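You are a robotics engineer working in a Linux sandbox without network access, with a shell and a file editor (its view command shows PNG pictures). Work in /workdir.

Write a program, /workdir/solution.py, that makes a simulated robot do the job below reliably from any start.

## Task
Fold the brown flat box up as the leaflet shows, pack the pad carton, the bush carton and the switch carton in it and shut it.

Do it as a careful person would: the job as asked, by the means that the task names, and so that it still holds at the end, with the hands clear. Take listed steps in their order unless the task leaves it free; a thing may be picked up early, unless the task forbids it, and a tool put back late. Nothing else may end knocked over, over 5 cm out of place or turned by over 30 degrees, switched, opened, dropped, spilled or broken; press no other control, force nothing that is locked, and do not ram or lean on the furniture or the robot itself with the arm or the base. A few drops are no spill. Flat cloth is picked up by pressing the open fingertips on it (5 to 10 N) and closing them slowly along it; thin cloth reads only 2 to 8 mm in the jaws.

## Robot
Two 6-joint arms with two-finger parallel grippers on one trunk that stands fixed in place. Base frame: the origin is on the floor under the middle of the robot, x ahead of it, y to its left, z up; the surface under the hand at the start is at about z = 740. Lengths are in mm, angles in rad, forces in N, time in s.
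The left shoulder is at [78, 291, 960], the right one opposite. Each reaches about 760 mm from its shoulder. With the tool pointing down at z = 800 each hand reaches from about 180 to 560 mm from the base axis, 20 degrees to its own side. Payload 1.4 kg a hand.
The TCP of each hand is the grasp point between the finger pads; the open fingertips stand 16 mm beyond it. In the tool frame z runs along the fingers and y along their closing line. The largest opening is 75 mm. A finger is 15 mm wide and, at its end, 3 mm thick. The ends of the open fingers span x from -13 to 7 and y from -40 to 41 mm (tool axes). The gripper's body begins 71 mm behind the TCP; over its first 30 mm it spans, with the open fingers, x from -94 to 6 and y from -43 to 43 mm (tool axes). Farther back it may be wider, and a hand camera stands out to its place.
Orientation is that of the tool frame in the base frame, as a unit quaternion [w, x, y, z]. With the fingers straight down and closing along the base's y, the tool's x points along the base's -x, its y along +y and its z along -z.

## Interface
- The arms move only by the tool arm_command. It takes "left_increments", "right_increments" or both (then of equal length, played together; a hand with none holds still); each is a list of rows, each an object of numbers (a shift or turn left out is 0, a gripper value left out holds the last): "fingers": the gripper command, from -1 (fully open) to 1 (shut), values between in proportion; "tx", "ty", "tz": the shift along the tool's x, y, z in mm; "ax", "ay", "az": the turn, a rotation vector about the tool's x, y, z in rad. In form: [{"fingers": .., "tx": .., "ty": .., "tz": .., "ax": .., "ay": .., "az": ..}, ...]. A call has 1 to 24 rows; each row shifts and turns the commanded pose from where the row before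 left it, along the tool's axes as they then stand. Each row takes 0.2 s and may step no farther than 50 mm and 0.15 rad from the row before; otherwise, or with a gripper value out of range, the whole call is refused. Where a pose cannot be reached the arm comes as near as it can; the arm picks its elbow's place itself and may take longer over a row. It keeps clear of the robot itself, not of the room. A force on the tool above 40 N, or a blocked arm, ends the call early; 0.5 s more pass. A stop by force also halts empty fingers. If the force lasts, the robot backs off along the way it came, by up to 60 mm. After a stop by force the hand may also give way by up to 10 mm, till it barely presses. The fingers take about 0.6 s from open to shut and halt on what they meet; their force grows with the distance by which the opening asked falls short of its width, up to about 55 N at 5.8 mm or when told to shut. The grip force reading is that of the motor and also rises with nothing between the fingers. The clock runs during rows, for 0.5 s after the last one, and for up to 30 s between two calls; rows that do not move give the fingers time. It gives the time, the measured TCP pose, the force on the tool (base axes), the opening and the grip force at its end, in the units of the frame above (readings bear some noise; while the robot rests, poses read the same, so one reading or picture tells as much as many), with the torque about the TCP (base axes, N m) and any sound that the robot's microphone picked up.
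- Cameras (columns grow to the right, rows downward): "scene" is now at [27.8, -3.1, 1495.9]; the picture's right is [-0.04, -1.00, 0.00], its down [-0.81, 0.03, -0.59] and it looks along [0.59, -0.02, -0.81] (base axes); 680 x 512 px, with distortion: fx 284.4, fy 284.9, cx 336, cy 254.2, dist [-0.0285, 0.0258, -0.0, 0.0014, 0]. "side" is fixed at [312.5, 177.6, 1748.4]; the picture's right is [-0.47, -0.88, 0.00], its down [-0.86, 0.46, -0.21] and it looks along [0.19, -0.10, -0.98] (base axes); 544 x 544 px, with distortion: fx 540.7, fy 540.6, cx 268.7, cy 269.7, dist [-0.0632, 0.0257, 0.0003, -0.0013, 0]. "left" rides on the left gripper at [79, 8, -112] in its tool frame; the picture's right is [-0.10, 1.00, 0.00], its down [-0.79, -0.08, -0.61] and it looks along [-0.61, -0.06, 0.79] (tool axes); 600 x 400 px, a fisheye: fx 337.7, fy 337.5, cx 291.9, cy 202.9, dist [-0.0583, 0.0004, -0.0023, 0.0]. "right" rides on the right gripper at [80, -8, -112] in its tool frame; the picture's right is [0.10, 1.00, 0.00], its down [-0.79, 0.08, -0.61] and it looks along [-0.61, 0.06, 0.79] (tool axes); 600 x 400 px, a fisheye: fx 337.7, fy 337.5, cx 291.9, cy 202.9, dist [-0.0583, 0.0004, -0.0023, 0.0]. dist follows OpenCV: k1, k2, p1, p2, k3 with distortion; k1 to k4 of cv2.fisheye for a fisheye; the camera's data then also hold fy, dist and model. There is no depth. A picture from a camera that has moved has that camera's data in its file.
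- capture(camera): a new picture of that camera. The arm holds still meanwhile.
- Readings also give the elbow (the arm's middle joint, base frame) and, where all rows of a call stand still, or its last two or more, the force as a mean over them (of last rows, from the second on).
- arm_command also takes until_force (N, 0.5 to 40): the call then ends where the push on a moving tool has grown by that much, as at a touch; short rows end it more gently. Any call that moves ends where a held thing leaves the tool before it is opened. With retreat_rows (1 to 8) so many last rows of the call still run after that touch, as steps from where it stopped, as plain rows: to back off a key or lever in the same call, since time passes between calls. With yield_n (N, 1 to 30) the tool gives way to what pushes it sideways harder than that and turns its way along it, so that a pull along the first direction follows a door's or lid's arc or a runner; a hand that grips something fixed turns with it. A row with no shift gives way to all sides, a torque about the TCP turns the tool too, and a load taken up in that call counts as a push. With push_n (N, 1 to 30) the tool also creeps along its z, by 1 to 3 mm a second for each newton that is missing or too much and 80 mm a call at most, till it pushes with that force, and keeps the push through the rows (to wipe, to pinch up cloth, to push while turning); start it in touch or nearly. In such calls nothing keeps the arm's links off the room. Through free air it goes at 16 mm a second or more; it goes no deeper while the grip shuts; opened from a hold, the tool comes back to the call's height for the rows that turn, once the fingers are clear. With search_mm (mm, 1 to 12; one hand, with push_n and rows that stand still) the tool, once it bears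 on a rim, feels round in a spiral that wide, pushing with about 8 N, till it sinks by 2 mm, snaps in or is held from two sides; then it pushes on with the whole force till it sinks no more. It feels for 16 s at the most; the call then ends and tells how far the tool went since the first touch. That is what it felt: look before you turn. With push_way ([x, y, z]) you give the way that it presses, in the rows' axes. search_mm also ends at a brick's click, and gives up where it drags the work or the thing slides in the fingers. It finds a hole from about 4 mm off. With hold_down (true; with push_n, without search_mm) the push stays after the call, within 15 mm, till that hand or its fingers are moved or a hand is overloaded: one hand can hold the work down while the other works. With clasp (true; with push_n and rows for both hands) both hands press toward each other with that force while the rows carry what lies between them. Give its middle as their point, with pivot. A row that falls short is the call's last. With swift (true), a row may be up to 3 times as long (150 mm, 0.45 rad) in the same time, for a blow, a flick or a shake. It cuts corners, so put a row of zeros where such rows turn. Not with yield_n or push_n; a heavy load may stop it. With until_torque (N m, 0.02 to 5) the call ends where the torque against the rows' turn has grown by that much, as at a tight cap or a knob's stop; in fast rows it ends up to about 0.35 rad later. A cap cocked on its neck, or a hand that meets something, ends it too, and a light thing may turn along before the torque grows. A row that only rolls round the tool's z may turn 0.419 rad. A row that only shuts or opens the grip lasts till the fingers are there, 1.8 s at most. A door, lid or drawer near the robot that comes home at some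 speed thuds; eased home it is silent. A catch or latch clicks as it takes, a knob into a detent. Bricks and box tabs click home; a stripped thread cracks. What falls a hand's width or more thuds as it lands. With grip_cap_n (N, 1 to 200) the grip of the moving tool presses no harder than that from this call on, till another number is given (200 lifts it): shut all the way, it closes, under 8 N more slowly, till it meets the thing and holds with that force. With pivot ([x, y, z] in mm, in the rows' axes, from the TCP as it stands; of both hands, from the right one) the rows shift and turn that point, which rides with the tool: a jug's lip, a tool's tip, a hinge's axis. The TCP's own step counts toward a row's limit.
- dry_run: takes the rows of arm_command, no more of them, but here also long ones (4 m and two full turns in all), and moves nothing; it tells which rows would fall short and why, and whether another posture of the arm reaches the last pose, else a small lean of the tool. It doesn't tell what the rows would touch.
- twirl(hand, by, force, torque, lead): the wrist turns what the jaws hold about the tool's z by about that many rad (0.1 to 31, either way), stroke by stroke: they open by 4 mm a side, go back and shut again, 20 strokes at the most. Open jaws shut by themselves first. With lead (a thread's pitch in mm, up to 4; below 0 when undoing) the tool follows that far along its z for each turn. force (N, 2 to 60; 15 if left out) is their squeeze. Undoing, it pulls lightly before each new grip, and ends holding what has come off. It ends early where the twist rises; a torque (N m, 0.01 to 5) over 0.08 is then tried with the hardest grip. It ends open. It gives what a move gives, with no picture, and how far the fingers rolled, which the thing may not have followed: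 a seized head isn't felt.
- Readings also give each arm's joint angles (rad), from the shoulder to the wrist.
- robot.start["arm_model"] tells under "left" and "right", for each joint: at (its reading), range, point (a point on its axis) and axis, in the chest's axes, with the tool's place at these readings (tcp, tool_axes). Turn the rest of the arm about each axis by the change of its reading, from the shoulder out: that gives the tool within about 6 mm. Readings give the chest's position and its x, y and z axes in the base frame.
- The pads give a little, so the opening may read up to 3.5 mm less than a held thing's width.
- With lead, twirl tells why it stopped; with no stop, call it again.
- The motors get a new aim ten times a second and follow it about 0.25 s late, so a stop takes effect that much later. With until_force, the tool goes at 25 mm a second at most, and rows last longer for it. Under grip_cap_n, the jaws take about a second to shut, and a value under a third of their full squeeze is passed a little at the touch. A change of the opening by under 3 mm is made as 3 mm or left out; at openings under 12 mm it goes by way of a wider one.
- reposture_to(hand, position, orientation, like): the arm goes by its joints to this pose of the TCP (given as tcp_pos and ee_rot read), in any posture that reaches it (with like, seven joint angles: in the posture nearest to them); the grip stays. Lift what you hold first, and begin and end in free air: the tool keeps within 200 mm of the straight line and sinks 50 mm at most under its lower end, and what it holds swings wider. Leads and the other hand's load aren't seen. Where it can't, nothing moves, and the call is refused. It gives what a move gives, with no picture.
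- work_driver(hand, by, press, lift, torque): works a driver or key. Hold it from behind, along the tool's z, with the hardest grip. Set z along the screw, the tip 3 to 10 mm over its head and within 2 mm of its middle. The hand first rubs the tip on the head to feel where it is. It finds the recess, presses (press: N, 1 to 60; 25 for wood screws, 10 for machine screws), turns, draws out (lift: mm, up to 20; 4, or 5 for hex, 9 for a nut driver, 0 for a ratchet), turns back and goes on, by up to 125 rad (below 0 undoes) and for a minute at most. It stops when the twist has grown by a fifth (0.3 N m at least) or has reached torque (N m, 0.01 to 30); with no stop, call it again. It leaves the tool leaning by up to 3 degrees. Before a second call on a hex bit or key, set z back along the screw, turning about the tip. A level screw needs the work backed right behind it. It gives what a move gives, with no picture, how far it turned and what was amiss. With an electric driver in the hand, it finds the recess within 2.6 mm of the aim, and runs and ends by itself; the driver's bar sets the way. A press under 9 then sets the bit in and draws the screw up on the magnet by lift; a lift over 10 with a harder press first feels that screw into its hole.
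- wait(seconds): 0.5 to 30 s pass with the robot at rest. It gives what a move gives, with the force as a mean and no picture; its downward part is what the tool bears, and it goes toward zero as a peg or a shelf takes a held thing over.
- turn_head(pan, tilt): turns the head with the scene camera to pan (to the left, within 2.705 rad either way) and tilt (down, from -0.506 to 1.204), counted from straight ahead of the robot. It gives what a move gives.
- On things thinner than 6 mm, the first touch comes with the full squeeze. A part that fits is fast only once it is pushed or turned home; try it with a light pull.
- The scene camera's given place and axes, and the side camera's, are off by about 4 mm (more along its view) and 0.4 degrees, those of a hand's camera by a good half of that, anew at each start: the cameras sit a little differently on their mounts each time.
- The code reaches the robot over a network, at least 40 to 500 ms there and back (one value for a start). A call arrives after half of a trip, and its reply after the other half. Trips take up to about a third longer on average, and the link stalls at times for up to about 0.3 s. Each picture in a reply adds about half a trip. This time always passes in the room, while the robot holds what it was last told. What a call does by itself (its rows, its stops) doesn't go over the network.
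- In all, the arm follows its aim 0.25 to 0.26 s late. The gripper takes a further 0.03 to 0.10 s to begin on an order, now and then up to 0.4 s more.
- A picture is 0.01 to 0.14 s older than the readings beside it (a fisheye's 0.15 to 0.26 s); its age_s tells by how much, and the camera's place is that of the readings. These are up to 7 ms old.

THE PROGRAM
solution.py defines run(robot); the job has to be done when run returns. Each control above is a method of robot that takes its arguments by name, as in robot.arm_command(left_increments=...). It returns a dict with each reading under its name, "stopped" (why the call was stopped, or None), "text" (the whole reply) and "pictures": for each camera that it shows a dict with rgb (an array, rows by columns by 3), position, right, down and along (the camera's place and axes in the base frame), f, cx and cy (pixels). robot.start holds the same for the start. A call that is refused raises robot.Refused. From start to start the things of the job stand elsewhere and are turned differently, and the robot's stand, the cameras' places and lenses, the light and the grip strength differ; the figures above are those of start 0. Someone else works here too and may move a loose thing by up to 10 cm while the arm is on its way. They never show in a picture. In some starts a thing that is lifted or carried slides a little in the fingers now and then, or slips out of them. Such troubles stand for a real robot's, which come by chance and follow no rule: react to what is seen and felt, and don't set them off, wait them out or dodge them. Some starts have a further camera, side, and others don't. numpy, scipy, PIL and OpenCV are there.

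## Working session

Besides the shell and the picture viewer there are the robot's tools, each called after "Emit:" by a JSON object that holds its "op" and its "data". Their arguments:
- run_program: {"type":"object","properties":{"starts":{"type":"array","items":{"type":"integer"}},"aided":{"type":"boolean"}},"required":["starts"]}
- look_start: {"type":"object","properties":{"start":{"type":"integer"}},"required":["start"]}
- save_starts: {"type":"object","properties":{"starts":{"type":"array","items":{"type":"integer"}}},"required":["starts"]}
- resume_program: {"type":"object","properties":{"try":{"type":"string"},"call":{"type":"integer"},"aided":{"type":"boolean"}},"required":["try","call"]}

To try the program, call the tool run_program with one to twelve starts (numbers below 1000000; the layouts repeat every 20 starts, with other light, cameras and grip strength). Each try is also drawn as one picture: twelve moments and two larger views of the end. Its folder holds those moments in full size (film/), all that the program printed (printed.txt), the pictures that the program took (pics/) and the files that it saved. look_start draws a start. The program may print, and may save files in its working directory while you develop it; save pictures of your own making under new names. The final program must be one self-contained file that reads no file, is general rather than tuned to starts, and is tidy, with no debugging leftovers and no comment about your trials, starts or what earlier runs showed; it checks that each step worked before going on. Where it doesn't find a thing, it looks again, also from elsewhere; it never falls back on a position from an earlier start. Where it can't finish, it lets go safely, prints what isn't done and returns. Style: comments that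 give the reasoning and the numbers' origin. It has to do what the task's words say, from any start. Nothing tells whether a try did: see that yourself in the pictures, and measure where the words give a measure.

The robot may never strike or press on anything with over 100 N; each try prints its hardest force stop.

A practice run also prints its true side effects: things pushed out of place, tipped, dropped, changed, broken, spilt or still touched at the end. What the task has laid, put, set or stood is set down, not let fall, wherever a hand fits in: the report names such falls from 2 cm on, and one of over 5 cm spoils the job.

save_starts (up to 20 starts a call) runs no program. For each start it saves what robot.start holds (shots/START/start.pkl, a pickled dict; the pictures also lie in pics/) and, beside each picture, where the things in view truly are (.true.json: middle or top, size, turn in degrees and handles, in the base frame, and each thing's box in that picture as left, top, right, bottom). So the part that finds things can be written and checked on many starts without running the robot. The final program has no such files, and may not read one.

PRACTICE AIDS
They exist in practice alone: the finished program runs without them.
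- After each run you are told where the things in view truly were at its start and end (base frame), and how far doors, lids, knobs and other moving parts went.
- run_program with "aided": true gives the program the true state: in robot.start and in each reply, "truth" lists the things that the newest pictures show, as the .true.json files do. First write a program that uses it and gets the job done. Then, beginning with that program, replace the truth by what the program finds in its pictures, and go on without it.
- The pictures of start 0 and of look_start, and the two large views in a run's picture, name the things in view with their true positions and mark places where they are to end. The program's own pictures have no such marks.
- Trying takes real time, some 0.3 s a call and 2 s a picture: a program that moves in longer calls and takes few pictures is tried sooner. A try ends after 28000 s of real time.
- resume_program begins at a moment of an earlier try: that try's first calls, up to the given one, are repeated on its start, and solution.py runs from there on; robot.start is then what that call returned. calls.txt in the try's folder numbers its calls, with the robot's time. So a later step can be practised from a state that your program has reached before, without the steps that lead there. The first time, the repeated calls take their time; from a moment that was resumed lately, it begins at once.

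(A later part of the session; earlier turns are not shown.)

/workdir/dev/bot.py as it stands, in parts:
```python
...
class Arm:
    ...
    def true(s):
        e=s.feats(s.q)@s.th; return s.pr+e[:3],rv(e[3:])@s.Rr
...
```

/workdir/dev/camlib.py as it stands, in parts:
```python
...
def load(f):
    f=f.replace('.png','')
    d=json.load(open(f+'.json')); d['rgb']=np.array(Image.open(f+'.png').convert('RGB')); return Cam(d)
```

```bash
cd /workdir; ls; ls dev runs; cat dev/bot.py; cat dev/kin.py
```

```text
dev
log.txt
pics
runs
shots
solution.py
start0
tab.py
tab2.py
dev:
base.py
bot.py
cal4.pkl
camlib.py
e1.py
e2.py
e3.py
e4.py
e5.py
errm.py
errm2.py
fit0.py
geo.py
grip.py
kin.py
mkcal.py
mont.py
off.py
ortho.py
rect.py
t.py

runs:
002_start1
003_start0
004_start24
004_start4
005_start4
006_start4
007_start4
008_start4
009_start4
010_start4
011_start0
import numpy as np, cv2, pickle
from scipy.spatial.transform import Rotation as Rot
np.set_printoptions(suppress=True,precision=1,linewidth=200)
def qmat(q): return Rot.from_quat([q[1],q[2],q[3],q[0]]).as_matrix()
def rv(v): return cv2.Rodrigues(np.asarray(v,float))[0]
def lg(R): return Rot.from_matrix(R).as_rotvec()
def Rz(a): return rv([0,0,a])
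def unit(v):
    v=np.asarray(v,float); return v/np.linalg.norm(v)
def sk(v): return np.array([[0,-v[2],v[1]],[v[2],0,-v[0]],[-v[1],v[0],0]])
DOWN=np.diag([-1.,1,-1]); D2R=np.pi/180; UP=np.array([0,0,1.])
V=lambda *a:np.array(a,float)
_f=open('log.txt','w')
def LOG(*a): print(*a,file=_f,flush=True)
exec(open('/workdir/dev/kin.py').read())
def grav(K,q):
    p,R,pts,axs=K.chain(q)
    ms=[(1,(pts[1]+pts[2])/2,1.47),(2,(pts[2]+pts[3])/2,.98),(3,pts[4],.47),(4,pts[5],.4),(5,p+R@[-35,0,-100],.7)]
    t=np.zeros(6)
    for l,c,m in ms:
        t[:l+1]+=np.cross(c-pts[:l+1],[0,0,-9.81*m]).__mul__(axs[:l+1]).sum(1)/1000
    return t
class Arm:
    def __init__(s,start,h):
        s.h=h; s.K=Kin(start,h); s.th=np.zeros(28); s.update(start); s.cmd=(s.pr,s.Rr); s.goal=s.true(); s.qg=s.q
    def update(s,r):
        h=s.h; s.q=np.array(r[h+'_joint angles'])[J]; s.pr=np.array(r[h+'_tcp_pos'],float); s.Rr=qmat(r[h+'_ee_rot']); s.F=np.array(r[h+'_ft_force']); s.open=r[h+'_opening']
    def feats(s,q,cam=0):
        p,R,Jq=s.K.jac(q); I=np.eye(3);Z=0*I
        return np.hstack([Jq,np.block([[R,Z],[Z,R]])*cam,(Jq*grav(s.K,q))[:,1:5],np.block([[I,-sk(p-s.K.pt[0])],[Z,I]]),Jq*(q-[0.7,.6,1.6,.9,1.57,0])])
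    def true(s):
        e=s.feats(s.q)@s.th; return s.pr+e[:3],rv(e[3:])@s.Rr
    def pt(s,t): p,R=s.true(); return p+R@t
    def tocmd(s,p,R):
        q,m=s.K.ik(p,R,s.qg); e=s.feats(q)@s.th
        pc,Rc=p-e[:3],rv(-e[3:])@R
        s.qg,m=s.K.ik(pc,Rc,q)
        if m<0.01: raise RuntimeError(f'{s.h} unreachable {p} {R[:,2]*10} {s.qg*57.3} {m}')
        return pc,Rc
class Bot:
    def __init__(s,robot):
        s.r=robot; s.last=robot.start; s.A={h:Arm(robot.start,h) for h in('left','right')}; s.L=s.A['left']; s.R=s.A['right']; s.rec=[]
    def upd(s,r):
        s.last=r
        for a in s.A.values(): a.update(r)
    def rows(s,a,way,step,astep,tool):
        out=[]
        for w in way:
            p,R=np.array(w[0],float),w[1]; f=w[2] if len(w)>2 else None
            p0,R0=a.goal; p0=p0+R0@tool; om=lg(R0.T@R)
            n=int(max(1,np.ceil(np.linalg.norm(p-p0)/step-1e-6),np.ceil(np.linalg.norm(om)/astep)))
            for i in range(1,n+1):
                Ri=R0@rv(om*i/n); pi=p0+(p-p0)*i/n-Ri@tool
                pc,Rc=a.tocmd(pi,Ri); t=a.cmd[1].T@(pc-a.cmd[0]); o=lg(a.cmd[1].T@Rc)
                d=dict(tx=t[0],ty=t[1],tz=t[2],ax=o[0],ay=o[1],az=o[2])
                if f is not None: d['fingers']=f
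                out.append({k:float(v) for k,v in d.items()}); a.cmd=(pc,Rc); a.goal=(pi,Ri)
        return out
    def go(s,a,way,step=30,astep=.11,tool=V(0,0,0),tag='',**kw):
        rows=s.rows(a,way,step,astep,tool)
        for i in range(0,len(rows),24):
            s.upd(s.r.arm_command(**{a.h+'_increments':rows[i:i+24]},**kw))
            if s.last['stopped']: LOG('STOP',s.last['stopped']); break
        s.rec.append((a.h,a.cmd,a.qg,a.q))
        if tag is not None: LOG(tag,a.h[0],'at',a.pt(tool),'err',a.pt(tool)-way[-1][0],'F',a.F,'op',a.open,s.angles(),*[l for l in s.last['text'].split('\n') if 'sound' in l or 'short' in l])
    def angles(s):
        o=''
        for t in s.last.get('truth',[]):
            n=t['name'].replace('brown flat box','').strip()
            if 'now' in t and abs(t['now'])>.4: o+=' %s=%.0f'%(''.join(w[0] for w in n.split()) if n!='lid' else 'lid',t['now'])
            if n=='': o=' box%s y%d t%d'%([int(v) for v in t['centre']],t['yaw'],t['tilt'])+o
        return o
    def snap(s,c):
        r=s.r.capture(camera=c); return r
def frame(z,y):
    z=unit(z); y=unit(y-z*(z@y)); return np.array([np.cross(y,z),y,z]).T
def nat(a,p,tilt=0,roll=0):
    return Rz(np.arctan2(p[1]-a.K.pt[0,1],p[0]-a.K.pt[0,0]))@rv([0,-tilt*D2R,0])@Rz(roll*D2R)@DOWN
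J=[0,1,3,4,5,6]
class Kin:
    def __init__(s,start,h):
        m=start['arm_model'][h]; c=np.array(start['chest position']); A=np.array(start['chest axes']).T
        s.q0=np.array(m['at'])[J]; s.lim=np.array(m['range'])[J]
        s.pt=np.array(m['point'])[J]@A.T+c; ax=np.array(m['axis'])[J]@A.T
        s.ax=ax/np.linalg.norm(ax,axis=1,keepdims=True)
        s.p0=A@m['tcp']+c; u,_,v=np.linalg.svd(A@np.array(m['tool_axes']).T); s.R0=u@v
    def chain(s,q):
        R=np.eye(3); t=np.zeros(3); pts=[]; axs=[]
        for i in range(6):
            pts.append(R@s.pt[i]+t); axs.append(R@s.ax[i])
            Ri=cv2.Rodrigues(s.ax[i]*(q[i]-s.q0[i]))[0]
            t=t+R@(s.pt[i]-Ri@s.pt[i]); R=R@Ri
        return R@s.p0+t,R@s.R0,np.array(pts),np.array(axs)
    def fk(s,q): return s.chain(q)[:2]
    def jac(s,q):
        p,R,pts,axs=s.chain(q); return p,R,np.vstack([np.cross(axs,p-pts).T,axs.T])
    def ik(s,p,R,q=None):
        if q is None:
            b=np.arctan2(p[1]-s.pt[0,1],p[0]-s.pt[0,0])*s.ax[0,2]
            q=np.array([b,.6,1.6,.9,1.57,0.])
        q=np.array(q,float); W=np.array([1,1,1,200,200,200.])
        for _ in range(60):
            pq,Rq,Jq=s.jac(q); e=np.r_[p-pq,cv2.Rodrigues(R@Rq.T)[0].ravel()]*W
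            if np.abs(e).max()<.02: break
            A=Jq*W[:,None]; d=np.linalg.solve(A.T@A+np.eye(6)*25,A.T@e)
            q=q+d*min(1,.4/np.abs(d).max())
        ok=np.abs(e).max()<.5
        return q,(min((q-s.lim[:,0]).min(),(s.lim[:,1]-q).min()) if ok else -9)
```

```bash
cd /workdir; cat dev/geo.py; cat dev/off.py; cat dev/e4.py; cat dev/camlib.py
```

```text
from scipy.spatial import ConvexHull
def mirror(half): return half+[(-x,y) for x,y in half[::-1]]
def flipx(P): return [(-x,y) for x,y in P]
def flipy(P): return [(x,-y) for x,y in P]
_side=[(101.5,-68),(152.4,-68),(152.4,68),(101.5,68)]
_ear=[(103.5,68),(150.5,68),(150.5,109),(140,127),(103.5,127)]
_wing=[(97,130),(111,139),(121,150),(140,178),(140,233),(97,248)]
# name: parent, hinge point, axis, polygon
PAN={'base':(None,None,None,mirror([(101.5,-71.5),(101.5,71.5)])),
 'rs':('base',(101.5,0),(0,-1),_side),'ls':('base',(-101.5,0),(0,1),flipx(_side)),
 'rbe':('rs',(0,68),(1,0),_ear),'lbe':('ls',(0,68),(1,0),flipx(_ear)),
 'rfe':('rs',(0,-68),(-1,0),flipy(_ear)),'lfe':('ls',(0,-68),(-1,0),flipx(flipy(_ear))),
 'fw':('base',(0,-71.5),(-1,0),mirror([(101.5,-122.5),(101.5,-71.5)])),
 'wt':('fw',(0,-122.5),(-1,0),mirror([(99,-129.8),(99,-122.5)])),
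 'iw':('wt',(0,-129.8),(-1,0),mirror([(95,-177.5),(98.5,-129.8)])),
 'bw':('base',(0,71.5),(1,0),mirror([(100.5,71.5),(100.5,122.5)])),
 'lid':('bw',(0,122.5),(1,0),mirror([(97,122.5),(97,255.5)])),
 'rlw':('lid',(97,0),(0,-1),_wing),'llw':('lid',(-97,0),(0,1),flipx(_wing)),
 'lf':('lid',(0,255.5),(1,0),mirror([(92,255.5),(80,298)]))}
def panel_frames(ang,tb=np.zeros(3),Rb=np.eye(3)):
    F={}
    for n,(par,pt,ax,_) in PAN.items():
        if par is None: F[n]=(tb+Rb@V(0,0,1.5),Rb); continue
        t,R=F[par]; Q=rv(V(*ax,0)*ang.get(n,0)*D2R); c=V(*pt,0)
        F[n]=(t+R@(c-Q@c),R@Q)
    return F
class Hull:
    def __init__(s,pts,name='',step=5):
        s.v=np.array(pts,float); h=ConvexHull(s.v); s.eq=np.unique(h.equations.round(4),axis=0); s.tri=h.simplices; s.name=name
        E={}
        for t,e in zip(h.simplices,h.equations.round(3)):
            for i in range(3): E.setdefault(tuple(sorted((t[i],t[i-1]))),[]).append(tuple(e))
        s.edges=[k for k,v in E.items() if v[0]!=v[1]]
        s.pts=np.vstack([np.linspace(s.v[a],s.v[b],2+int(np.linalg.norm(s.v[a]-s.v[b])/step)) for a,b in s.edges])
        s.c=s.v.mean(0); s.r=np.linalg.norm(s.v-s.c,axis=1).max()
    def sd(s,P): return (P@s.eq[:,:3].T+s.eq[:,3]).max(1)
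def cuboid(x,y,z,name='',step=8): return Hull([(a,b,c) for a in x for b in y for c in z],name,step)
PH={n:Hull([(x,y,z) for x,y in p[3] for z in(-1.5,1.5)],n) for n,p in PAN.items()}
def _fing(s):
    f=lambda pts,n:Hull([(x,s*y,z) for x,z,t in pts for y in(0,t)],n+'+-'[s<0],3 if n=='tip' else 6)
    return [f([(6.5,15,2),(-5,15,2),(6.5,-14,7),(-28,-14,4)],'tip'),f([(6.5,-14,7),(-28,-14,4),(-50,-35,6),(6.5,-52,23),(6.5,-64,24),(-50,-64,24),(-50,-52,20)],'mid'),f([(-50,-35,6),(-50,-52,20),(-50,-66,24),(-96,-66,24),(-96,-55,22)],'tail')]
FING={1:_fing(1),-1:_fing(-1)}
def _cyl(x,r,z,n): return Hull([(x+r*np.cos(a),r*np.sin(a),k) for a in np.arange(10)*np.pi/5 for k in z],n,15)
BODY=[cuboid((-96,7),(-43,43),(-86,-56),'body'),_cyl(-44,31,(-175,-86),'motor'),cuboid((-100,-70),(-15,15),(-105,-86),'gear'),cuboid((-15,70),(-7,7),(-113,-101),'stalk'),cuboid((62,100),(-24,24),(-135,-97),'cam')]
_ball=lambda r,n:Hull([r*unit(v) for v in np.array(np.meshgrid(*[[-1,0,1]]*3)).reshape(3,-1).T if v.any()],n,25)
BALL={r:_ball(r,'arm') for r in(36,42)}
def hand_parts(p,R,op,K=None,q=None):
    o=[(h,p,R) for h in BODY]
    for s in(1,-1): o+=[(h,p+R[:,1]*s*op/2,R) for h in FING[s]]
    if K is not None:
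        _,_,pts,axs=K.chain(q); I=np.eye(3); w=pts[4]-axs[4]*((pts[4]-pts[3])@axs[4])
        o+=[(BALL[36],w,I),(BALL[36],w+unit(pts[4]-w)*35,I),(BALL[42],pts[3],I)]+[(BALL[42],pts[3]+(pts[2]-pts[3])*k,I) for k in(.2,.4,.6,.8,1)]
    return o
def box_parts(ang,tb=np.zeros(3),Rb=np.eye(3)): return [(PH[n],t,R) for n,(t,R) in panel_frames(ang,tb,Rb).items()]
PLATE=[(cuboid((0,150),(-420,420),(855,885),'plate',10),np.zeros(3),np.eye(3))]
def gaps(A,B,lim=40):
    out=[]
    for h,p,R in A:
        for g,t,Q in B:
            if np.linalg.norm(p+R@h.c-t-Q@g.c)>h.r+g.r+lim: continue
            d=min(g.sd((h.pts@R.T+p-t)@Q).min(),h.sd((g.pts@Q.T+t-p)@R).min())
            if d<lim: out.append((round(float(d),1),h.name,g.name))
    return sorted(out)
def gap(A,B,lim=40):
    g=gaps(A,B,lim); return g[0] if g else (lim,'','')
def lowest(A): return min(((h.v@R.T+p)[:,2].min(),h.name) for h,p,R in A)
def render(groups,eye,at,size=(500,400),scale=1.):
    z=unit(np.array(at,float)-eye); x=unit(np.cross(z,UP) if abs(z[2])<.99 else V(0,-1,0)); y=np.cross(z,x); M=np.array([x,y,z])
    w,hh=size; im=np.full((hh,w,3),235,'u1'); zb=np.full((hh,w),1e9)
    for parts,col in groups:
        for h,p,R in parts:
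            P=(h.v@R.T+p-at)@M.T; uv=P[:,:2]*scale+[w/2,hh/2]
            for t in h.tri:
                n=np.cross(P[t[1]]-P[t[0]],P[t[2]]-P[t[0]]); 
                if abs(n[2])<1e-6: continue
                n=unit(n)*-np.sign(n[2]); a=np.maximum(uv[t].min(0).astype(int),0); b=np.minimum(uv[t].max(0).astype(int)+2,[w,hh])
                if (b<=a).any(): continue
                m=np.zeros((b[1]-a[1],b[0]-a[0]),'u1'); cv2.fillConvexPoly(m,((uv[t]-a)*16).astype('i4'),1,8,4)
                X,Y=np.meshgrid((np.arange(a[0],b[0])-w/2)/scale,(np.arange(a[1],b[1])-hh/2)/scale)
                d=np.clip(P[t[0],2]-(n[0]*(X-P[t[0],0])+n[1]*(Y-P[t[0],1]))/n[2],P[t,2].min(),P[t,2].max())
                sub=zb[a[1]:b[1],a[0]:b[0]]; k=(m>0)&(d<sub); sub[k]=d[k]
                im[a[1]:b[1],a[0]:b[0]][k]=np.array(col)*(.6+.4*(n@unit([-.4,-.6,-.7])))
    e=(np.abs(np.diff(zb,axis=0,prepend=zb[:1]))>5)|(np.abs(np.diff(zb,axis=1,prepend=zb[:,:1]))>5); im[e]=20
    return im
import os; os.chdir('/tmp')
exec(open('/workdir/dev/bot.py').read()); exec(open('/workdir/dev/geo.py').read()); os.chdir('/workdir')
from PIL import Image
ST=pickle.load(open('shots/4/start.pkl','rb')); AR={h:Arm(ST,h) for h in('left','right')}; L,R=AR['left'],AR['right']
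def hand(a,p,Rm,op,tool=V(0,0,15)):
    p=p-Rm@tool; q,m=a.K.ik(p,Rm); return hand_parts(p,Rm,op,a.K,q),m
exec(open('/workdir/dev/bot.py').read())
def run(robot):
    b=Bot(robot); L,R=b.L,b.R
    for h,th in pickle.load(open('/workdir/dev/cal4.pkl','rb')).items(): b.A[h].th=th; b.A[h].goal=b.A[h].true()
    tb=V(295.1,-14.3,740); Rb=Rz(182.2*D2R); W=lambda x,y,z:tb+Rb@V(x,y,z)
    TIP=V(0,0,15)
    b.go(R,[([300,-420,950],DOWN)],tag=None); b.go(L,[([300,420,950],DOWN)],tag=None); b.snap('side')
    Rh=nat(R,W(30,40,0),30)
    b.go(R,[(W(30,60,100),Rh,1),(W(30,40,20),Rh)],tool=TIP,tag=None)
    b.go(R,[(W(30,40,-25),Rh)],tool=TIP,step=5,tag='hold')
    out=-Rb[:,0]; al=5*D2R
    Rs=frame(-out*np.sin(al)-UP*np.cos(al),V(1,0,0)); T=V(0,37.5,15)
    S=lambda r,z:W(-101.5-r,-55,z)
    A=lambda th,r=42:S(r*np.cos(th*D2R)+2*np.sin(th*D2R),1.5+r*np.sin(th*D2R)-2*np.cos(th*D2R))
    b.go(L,[(S(59,90),Rs,-1),(S(59,15),Rs)],tool=T,tag=None)
    b.go(L,[(S(59,-4),Rs)],tool=T,step=5,tag='down')
    b.go(L,[(S(28,-1),Rs)],tool=T,step=5,tag='in')
    for r,z in ((28,10),(27,17),(24,24),(21,30),(15,33),(10,35)): b.go(L,[(S(r,z),Rs)],tool=T,step=3,tag='up')
    prev=80
    for th in (80,100,120,140,160):
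        b.go(L,[(A(t),Rs) for t in range(prev,th+1,5)],tool=T,step=5,tag='push%d'%th)
        b.go(L,[(A(t),Rs) for t in range(th,max(th-65,40),-8)],tool=T,step=8,tag='back')
        b.upd(robot.wait(seconds=10)); LOG(b.angles())
        prev=max(th-60,50)
    b.snap('left')
import numpy as np, cv2, json
from PIL import Image
class Cam:
    def __init__(s,d):
        s.rgb=d.get('rgb'); s.p=np.array(d['position'],float)
        R=np.array([d['right'],d['down'],d['along']],float).T
        u,_,v=np.linalg.svd(R); s.R=u@v
        s.fx=d['f']; s.fy=d.get('fy',d['f']); s.cx=d['cx']; s.cy=d['cy']
        s.k=np.array(d.get('dist',[0]*5),float); s.fish=d.get('model')=='fisheye'
    def proj_cam(s,X):
        x,y,z=X[...,0],X[...,1],X[...,2]; k=s.k
        if s.fish:
            r=np.hypot(x,y)+1e-9; t=np.arctan2(r,z); t2=t*t
            g=t*(1+t2*(k[0]+t2*(k[1]+t2*(k[2]+t2*k[3]))))/r
            u,v=x*g,y*g
        else:
            z=np.maximum(z,1e-3); x=x/z;y=y/z;r2=x*x+y*y
            g=1+r2*(k[0]+r2*(k[1]+r2*k[4]))
            u=x*g+2*k[2]*x*y+k[3]*(r2+2*x*x); v=y*g+k[2]*(r2+2*y*y)+2*k[3]*x*y
        return np.stack([u*s.fx+s.cx,v*s.fy+s.cy],-1)
    def proj(s,P): return s.proj_cam((np.asarray(P,float)-s.p)@s.R)
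    def ray(s,uv):
        uv=np.asarray(uv,float); a=(uv[...,0]-s.cx)/s.fx; b=(uv[...,1]-s.cy)/s.fy; k=s.k
        if s.fish:
            g=np.hypot(a,b)+1e-9; t=g.copy()
            for _ in range(12):
                t2=t*t; t=np.minimum(g/(1+t2*(k[0]+t2*(k[1]+t2*(k[2]+t2*k[3])))),1.7)
            d=np.stack([a/g*np.sin(t),b/g*np.sin(t),np.cos(t)],-1)
        else:
            x,y=a.copy(),b.copy()
            for _ in range(20):
                r2=x*x+y*y; g=1+r2*(k[0]+r2*(k[1]+r2*k[4]))
                x,y=.5*x+.5*(a-2*k[2]*x*y-k[3]*(r2+2*x*x))/g,.5*y+.5*(b-k[2]*(r2+2*y*y)-2*k[3]*x*y)/g
            d=np.stack([x,y,np.ones_like(x)],-1); d/=np.linalg.norm(d,axis=-1,keepdims=True)
        return d@s.R.T
    def on_plane(s,uv,z):
        d=s.ray(uv); return s.p+d*((z-s.p[2])/d[...,2])[...,None]
def load(f):
    f=f.replace('.png','')
    d=json.load(open(f+'.json')); d['rgb']=np.array(Image.open(f+'.png').convert('RGB')); return Cam(d)
```

View /workdir/start0/pics/000_scene.png

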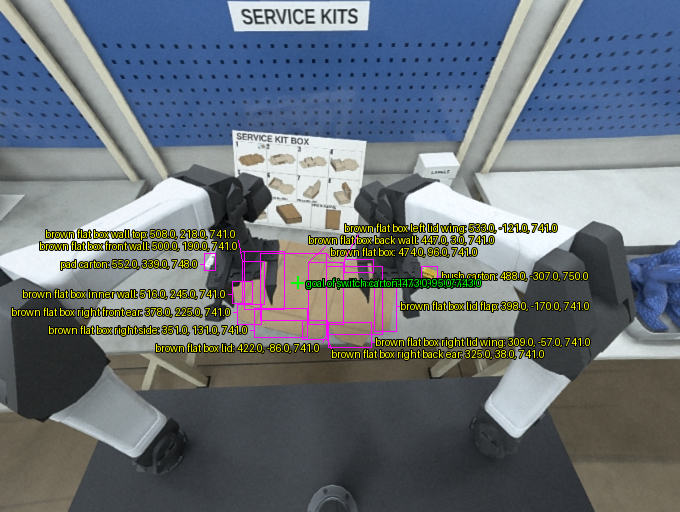

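```bash
cd /workdir; ls pics runs/002_start1/pics runs/003_start0/pics | head -80; python3 -c "
import json
d=json.load(open('shots/4/pics/000_scene.true.json'))
for t in d['things']: print(t)
" | cut -c1-400; cat dev/fit0.py; cat dev/mont.py
```

```text
pics:
leaf0.png
m.png
m2.png
ortho.png
rect.png
scenes0.png
scenes1.png

runs/002_start1/pics:
000_left.json
000_left.png
000_right.json
000_right.png
000_scene.json
000_scene.png
000_side.json
000_side.png

runs/003_start0/pics:
000_left.json
000_left.png
000_right.json
000_right.png
000_scene.json
000_scene.png
000_side.json
000_side.png
004_scene.json
004_scene.png
005_side.json
005_side.png
007_right.json
007_right.png
009_right.json
009_right.png
012_right.json
012_right.png
014_right.json
014_right.png
016_right.json
016_right.png
020_left.json
020_left.png
022_left.json
022_left.png
023_side.json
023_side.png
{'name': 'brown flat box', 'centre': [295.0, -14.0, 741.0], 'size': [203.0, 143.0, 3.0], 'yaw': -178.0, 'tilt': 0, 'foot_top_z': [740.0, 743.0], 'box': [314, 270, 370, 343]}
{'name': 'pad carton', 'centre': [271.0, 326.0, 748.0], 'size': [74.0, 54.0, 17.0], 'yaw': 116.0, 'tilt': 0, 'foot_top_z': [740.0, 757.0], 'box': [198, 298, 233, 329]}
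{'name': 'brown flat box inside', 'top': [295.0, -16.0, 743.0], 'size': [176.0, 106.0], 'yaw': -178.0}
{'name': 'bush carton', 'centre': [503.0, -250.0, 750.0], 'size': [60.0, 32.0, 20.0], 'yaw': -6.0, 'tilt': 0, 'foot_top_z': [740.0, 760.0], 'box': [408, 229, 420, 249]}
{'name': 'switch carton', 'centre': [396.0, -402.0, 751.0], 'size': [64.0, 30.0, 22.0], 'yaw': 65.0, 'tilt': 0, 'foot_top_z': [740.0, 762.0], 'box': [458, 259, 485, 278]}
{'name': 'brown flat box front wall', 'centre': [291.0, 83.0, 741.0], 'moves': 'turns', 'axis': [1.0, 0.04, 0.0], 'pivot': [292.0, 58.0, 741.0], 'now': -0.0, 'shut_open': [90.0, 0.0], 'box': [295, 272, 316, 344]}
{'name': 'brown flat box wall top', 'centre': [290.0, 112.0, 741.0], 'moves': 'turns', 'axis': [1.0, 0.04, 0.0], 'pivot': [290.0, 109.0, 741.0], 'now': -0.0, 'shut_open': [90.0, 0.0], 'box': [293, 274, 296, 343]}
{'name': 'brown flat box left lid wing', 'centre': [419.0, -202.0, 741.0], 'handles': [[435.0, -213.0, 741.0]], 'moves': 'turns', 'axis': [0.04, -1.0, 0.0], 'pivot': [400.0, -199.0, 741.0], 'now': 0.0, 'shut_open': [90.0, 0.0], 'box': [381, 256, 421, 270]}
{'name': 'brown flat box inner wall', 'centre': [289.0, 140.0, 741.0], 'handles': [[288.0, 158.0, 741.0]], 'moves': 'turns', 'axis': [1.0, 0.04, 0.0], 'pivot': [290.0, 115.0, 741.0], 'now': -0.0, 'shut_open': [90.0, 0.0], 'box': [273, 274, 294, 343]}
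{'name': 'brown flat box lid', 'centre': [303.0, -203.0, 741.0], 'moves': 'turns', 'axis': [-1.0, -0.04, 0.0], 'pivot': [300.0, -137.0, 741.0], 'now': 0.0, 'shut_open': [90.0, 0.0], 'box': [380, 268, 440, 337]}
{'name': 'brown flat box left front ear', 'centre': [418.0, 89.0, 741.0], 'handles': [[407.0, 111.0, 741.0]], 'moves': 'turns', 'axis': [1.0, 0.04, 0.0], 'pivot': [420.0, 59.0, 741.0], 'now': -0.0, 'shut_open': [90.0, 0.0], 'box': [295, 257, 315, 273]}
{'name': 'brown flat box left back ear', 'centre': [426.0, -106.0, 741.0], 'handles': [[417.0, -128.0, 741.0]], 'moves': 'turns', 'axis': [-1.0, -0.04, 0.0], 'pivot': [426.0, -77.0, 741.0], 'now': 0.0, 'shut_open': [90.0, 0.0], 'box': [360, 255, 381, 270]}
{'name': 'brown flat box back wall', 'centre': [299.0, -111.0, 741.0], 'moves': 'turns', 'axis': [-1.0, -0.04, 0.0], 'pivot': [298.0, -86.0, 741.0], 'now': -0.0, 'shut_open': [90.0, 0.0], 'box': [362, 269, 390, 340]}
{'name': 'brown flat box lid flap', 'centre': [306.0, -291.0, 741.0], 'handles': [[307.0, -304.0, 741.0]], 'moves': 'turns', 'axis': [-1.0, -0.04, 0.0], 'pivot': [305.0, -269.0, 741.0], 'now': 0.0, 'shut_open': [90.0, 0.0], 'box': [424, 270, 454, 332]}
{'name': 'brown flat box left side', 'centre': [422.0, -9.0, 741.0], 'moves': 'turns', 'axis': [0.04, -1.0, 0.0], 'pivot': [397.0, -10.0, 741.0], 'now': 0.0, 'shut_open': [90.0, 0.0], 'box': [315, 255, 361, 272]}
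{'name': 'brown flat box right front ear', 'centre': [164.0, 78.0, 741.0], 'handles': [[168.0, 101.0, 741.0]], 'moves': 'turns', 'axis': [1.0, 0.04, 0.0], 'pivot': [165.0, 49.0, 741.0], 'now': -0.0, 'shut_open': [90.0, 0.0]}
import sys; sys.path.insert(0,'dev')
exec(open('dev/base.py').read()); exec(open('dev/kin.py').read())
from camlib import *
import pickle
from scipy.ndimage import map_coordinates
HALF=[(0,-177.5),(38,-177.5),(42,-180),(70,-180),(74,-177.5),(95,-177.5),(98.5,-129.8),(99,-122.5),(103.5,-122.5),(103.5,-127),(140,-127),(150.5,-109),(150.5,-68),(152.4,-68),(152.4,68),(150.5,68),(150.5,109),(140,127),(103.5,127),(97,128),(97,130),(111,139),(121,150),(140,178),(140,233),(97,248),(97,255.5),(92,255.5),(80,298),(0,298)]
OUT=np.array(HALF+[(-x,y) for x,y in HALF[::-1]][1:-1],float)
def samples(poly,step=4):
    P=[];N=[]
    for a,b in zip(poly,np.roll(poly,-1,0)):
        L=np.linalg.norm(b-a)
        if L<9: continue
        t=(b-a)/L
        for u in np.linspace(3.5,L-3.5,max(1,int(L/step))): P.append(a+t*u); N.append([t[1],-t[0]])
    z=np.zeros((len(P),1)); return np.hstack([P,z]),np.hstack([N,z])
SP,SN=samples(OUT)
def chroma(rgb):
    f=cv2.GaussianBlur(rgb.astype('f4'),(0,0),.8)
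    return (f[...,0]-f[...,2])/(f.sum(-1)+10), f.mean(-1)
def fit(c,tb,Rb,ranges=(40,25,12,6,4,4),ret=False):
    ch,lum=chroma(c.rgb); h,w=ch.shape
    dark=cv2.dilate((lum<95).astype('u1'),np.ones((5,5)))
    W=SP@Rb.T+tb; Nw=SN@Rb.T
    W=W.copy()
    for rg in ranges:
        vis=((c.p-W)*Nw).sum(1)>0
        Wz=W.copy(); Wz[:,2]=np.where(vis,740,743)
        uv=c.proj(Wz); t=c.proj(Wz+np.cross([0,0,1],Nw))-uv; n=np.stack([t[:,1],-t[:,0]],1); n/=np.linalg.norm(n,axis=1)[:,None]
        n*=np.sign(((c.proj(Wz+Nw)-uv)*n).sum(1))[:,None]
        s=np.arange(-rg-3,rg+3.1,.5); Q=uv[:,None]+n[:,None]*s[None,:,None]
        pr=map_coordinates(ch,[Q[...,1],Q[...,0]],order=1,cval=np.nan)
        bad=map_coordinates(dark,[Q[...,1],Q[...,0]],order=0,cval=1)>0
        pr[bad]=np.nan
        g=np.nan_to_num(pr[:,:-6]-pr[:,6:],nan=-1); sc=s[3:-3]
        i=(g*(1-.3*np.abs(sc)/rg)).argmax(1).clip(1,len(sc)-2); a=np.arange(len(i))
        g0,g1,g2=g[a,i-1],g[a,i],g[a,i+1]
        ok=(g1>.04)&(g0>0)&(g2>0)
        d=sc[i]+.5*np.clip(.5*(g0-g2)/np.minimum(g0-2*g1+g2,-1e-6),-1,1)
        tgt=uv+n*d[:,None]
        for it in range(4):
            def res(x):
                return ((c.proj_cam((Wz[ok]-c.p-x[:3])@(rv(x[3:])@c.R))-tgt[ok])*n[ok]).sum(1)
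            r=res(np.zeros(6)); Jm=np.stack([(res(e*1e-4)-r)/1e-4 for e in np.eye(6)],1)
            sg=max(rg/4,.8); wt=1/(1+(r/sg)**2)**2
            H=Jm.T@(Jm*wt[:,None]); dx=-np.linalg.solve(H+np.diag([1,1,1,3e4,3e4,3e4])*sg**2*.02,Jm.T@(wt*r))
            c.p=c.p+dx[:3]; c.R=rv(dx[3:])@c.R
    r=res(np.zeros(6))
    if ret: return ok,r,uv,n,d
    return ok.sum(),np.median(np.abs(r)),np.sqrt(np.diag(np.linalg.inv(H+1e-9*np.eye(6))))*.4
def truth_pose(T):
    T={t['name']:t for t in T}
    M={'':(0,0),' lid':(0,189),' lid flap':(0,276.5),' inner wall':(0,-154.6),' wall top':(0,-126.3),' front wall':(0,-97.3),' back wall':(0,97),' left side':(-127.2,0),' right side':(127.2,0)}
    A=[];B=[]
    for k,v in M.items():
        if 'brown flat box'+k in T: A.append(v);B.append(T['brown flat box'+k]['centre'][:2])
    A=np.array(A)@[1,1j];B=np.array(B)@[1,1j]
    a=np.angle(((B-B.mean())*np.conj(A-A.mean())).sum()); t=B.mean()-A.mean()*np.exp(1j*a)
    return np.array([t.real,t.imag,741.5]),Rz(a)
if __name__=='__main__':
  for run in sys.argv[1:]:
    log=pickle.load(open(f'runs/{run}/log.pkl','rb'))
    tb,Rb=truth_pose(log[1][2]['truth']); print(tb,Rb[0])
    out=[];tiles=[];RES=[]
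    for cn,rd,r in log:
        c=Cam(r['pictures'][cn]); p0,R0=c.p.copy(),c.R.copy()
        n,m,sd=fit(c,tb,Rb)
        dR=c.R@R0.T
        if cn in('left','right'):
            p=np.array(rd[cn+'_tcp_pos']); pt=c.p+dR@(p-p0)
            print(cn,n,'%.2f'%m,'dtcp',pt-p,'drot',np.degrees(Rot.from_matrix(dR).as_rotvec()),'sd %.2f %.2f'%(sd[:3].max(),np.degrees(sd[3:].max())))
            out.append(dict(h=cn,q=np.array(rd[cn+'_joint angles'])[J],p=p,R=qmat(rd[cn+'_ee_rot']),pt=pt,dR=dR,n=n,m=m,sd=sd,cam=(p0,R0),F=rd[cn+'_ft_force']))
            im=c.rgb.copy()
            for u in c.proj(SP@Rb.T+tb): cv2.circle(im,tuple(int(v) for v in u),1,(255,0,0),-1)
            tiles.append(im)
        else: print(cn,n,m,c.p-p0,np.degrees(Rot.from_matrix(dR).as_rotvec()))
    pickle.dump(out,open(f'runs/{run}/fit.pkl','wb'))
    Image.fromarray(np.vstack([np.hstack(tiles[i*3:i*3+3]) for i in (0,1,8,9)])).save('pics/m.png')
import sys
from PIL import Image, ImageDraw
out=sys.argv[1]; cols=int(sys.argv[2]); sc=float(sys.argv[3]); fs=sys.argv[4:]
ims=[Image.open(f).convert('RGB') for f in fs]
ims=[im.resize((int(im.width*sc),int(im.height*sc)),Image.LANCZOS) for im in ims]
w=max(i.width for i in ims);h=max(i.height for i in ims)
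M=Image.new('RGB',(w*cols,h*((len(ims)+cols-1)//cols)))
for i,(im,f) in enumerate(zip(ims,fs)):
    ImageDraw.Draw(im).text((3,3),f.split('/')[-1],fill=(255,0,0))
    M.paste(im,(i%cols*w,i//cols*h))
M.save(out)
```

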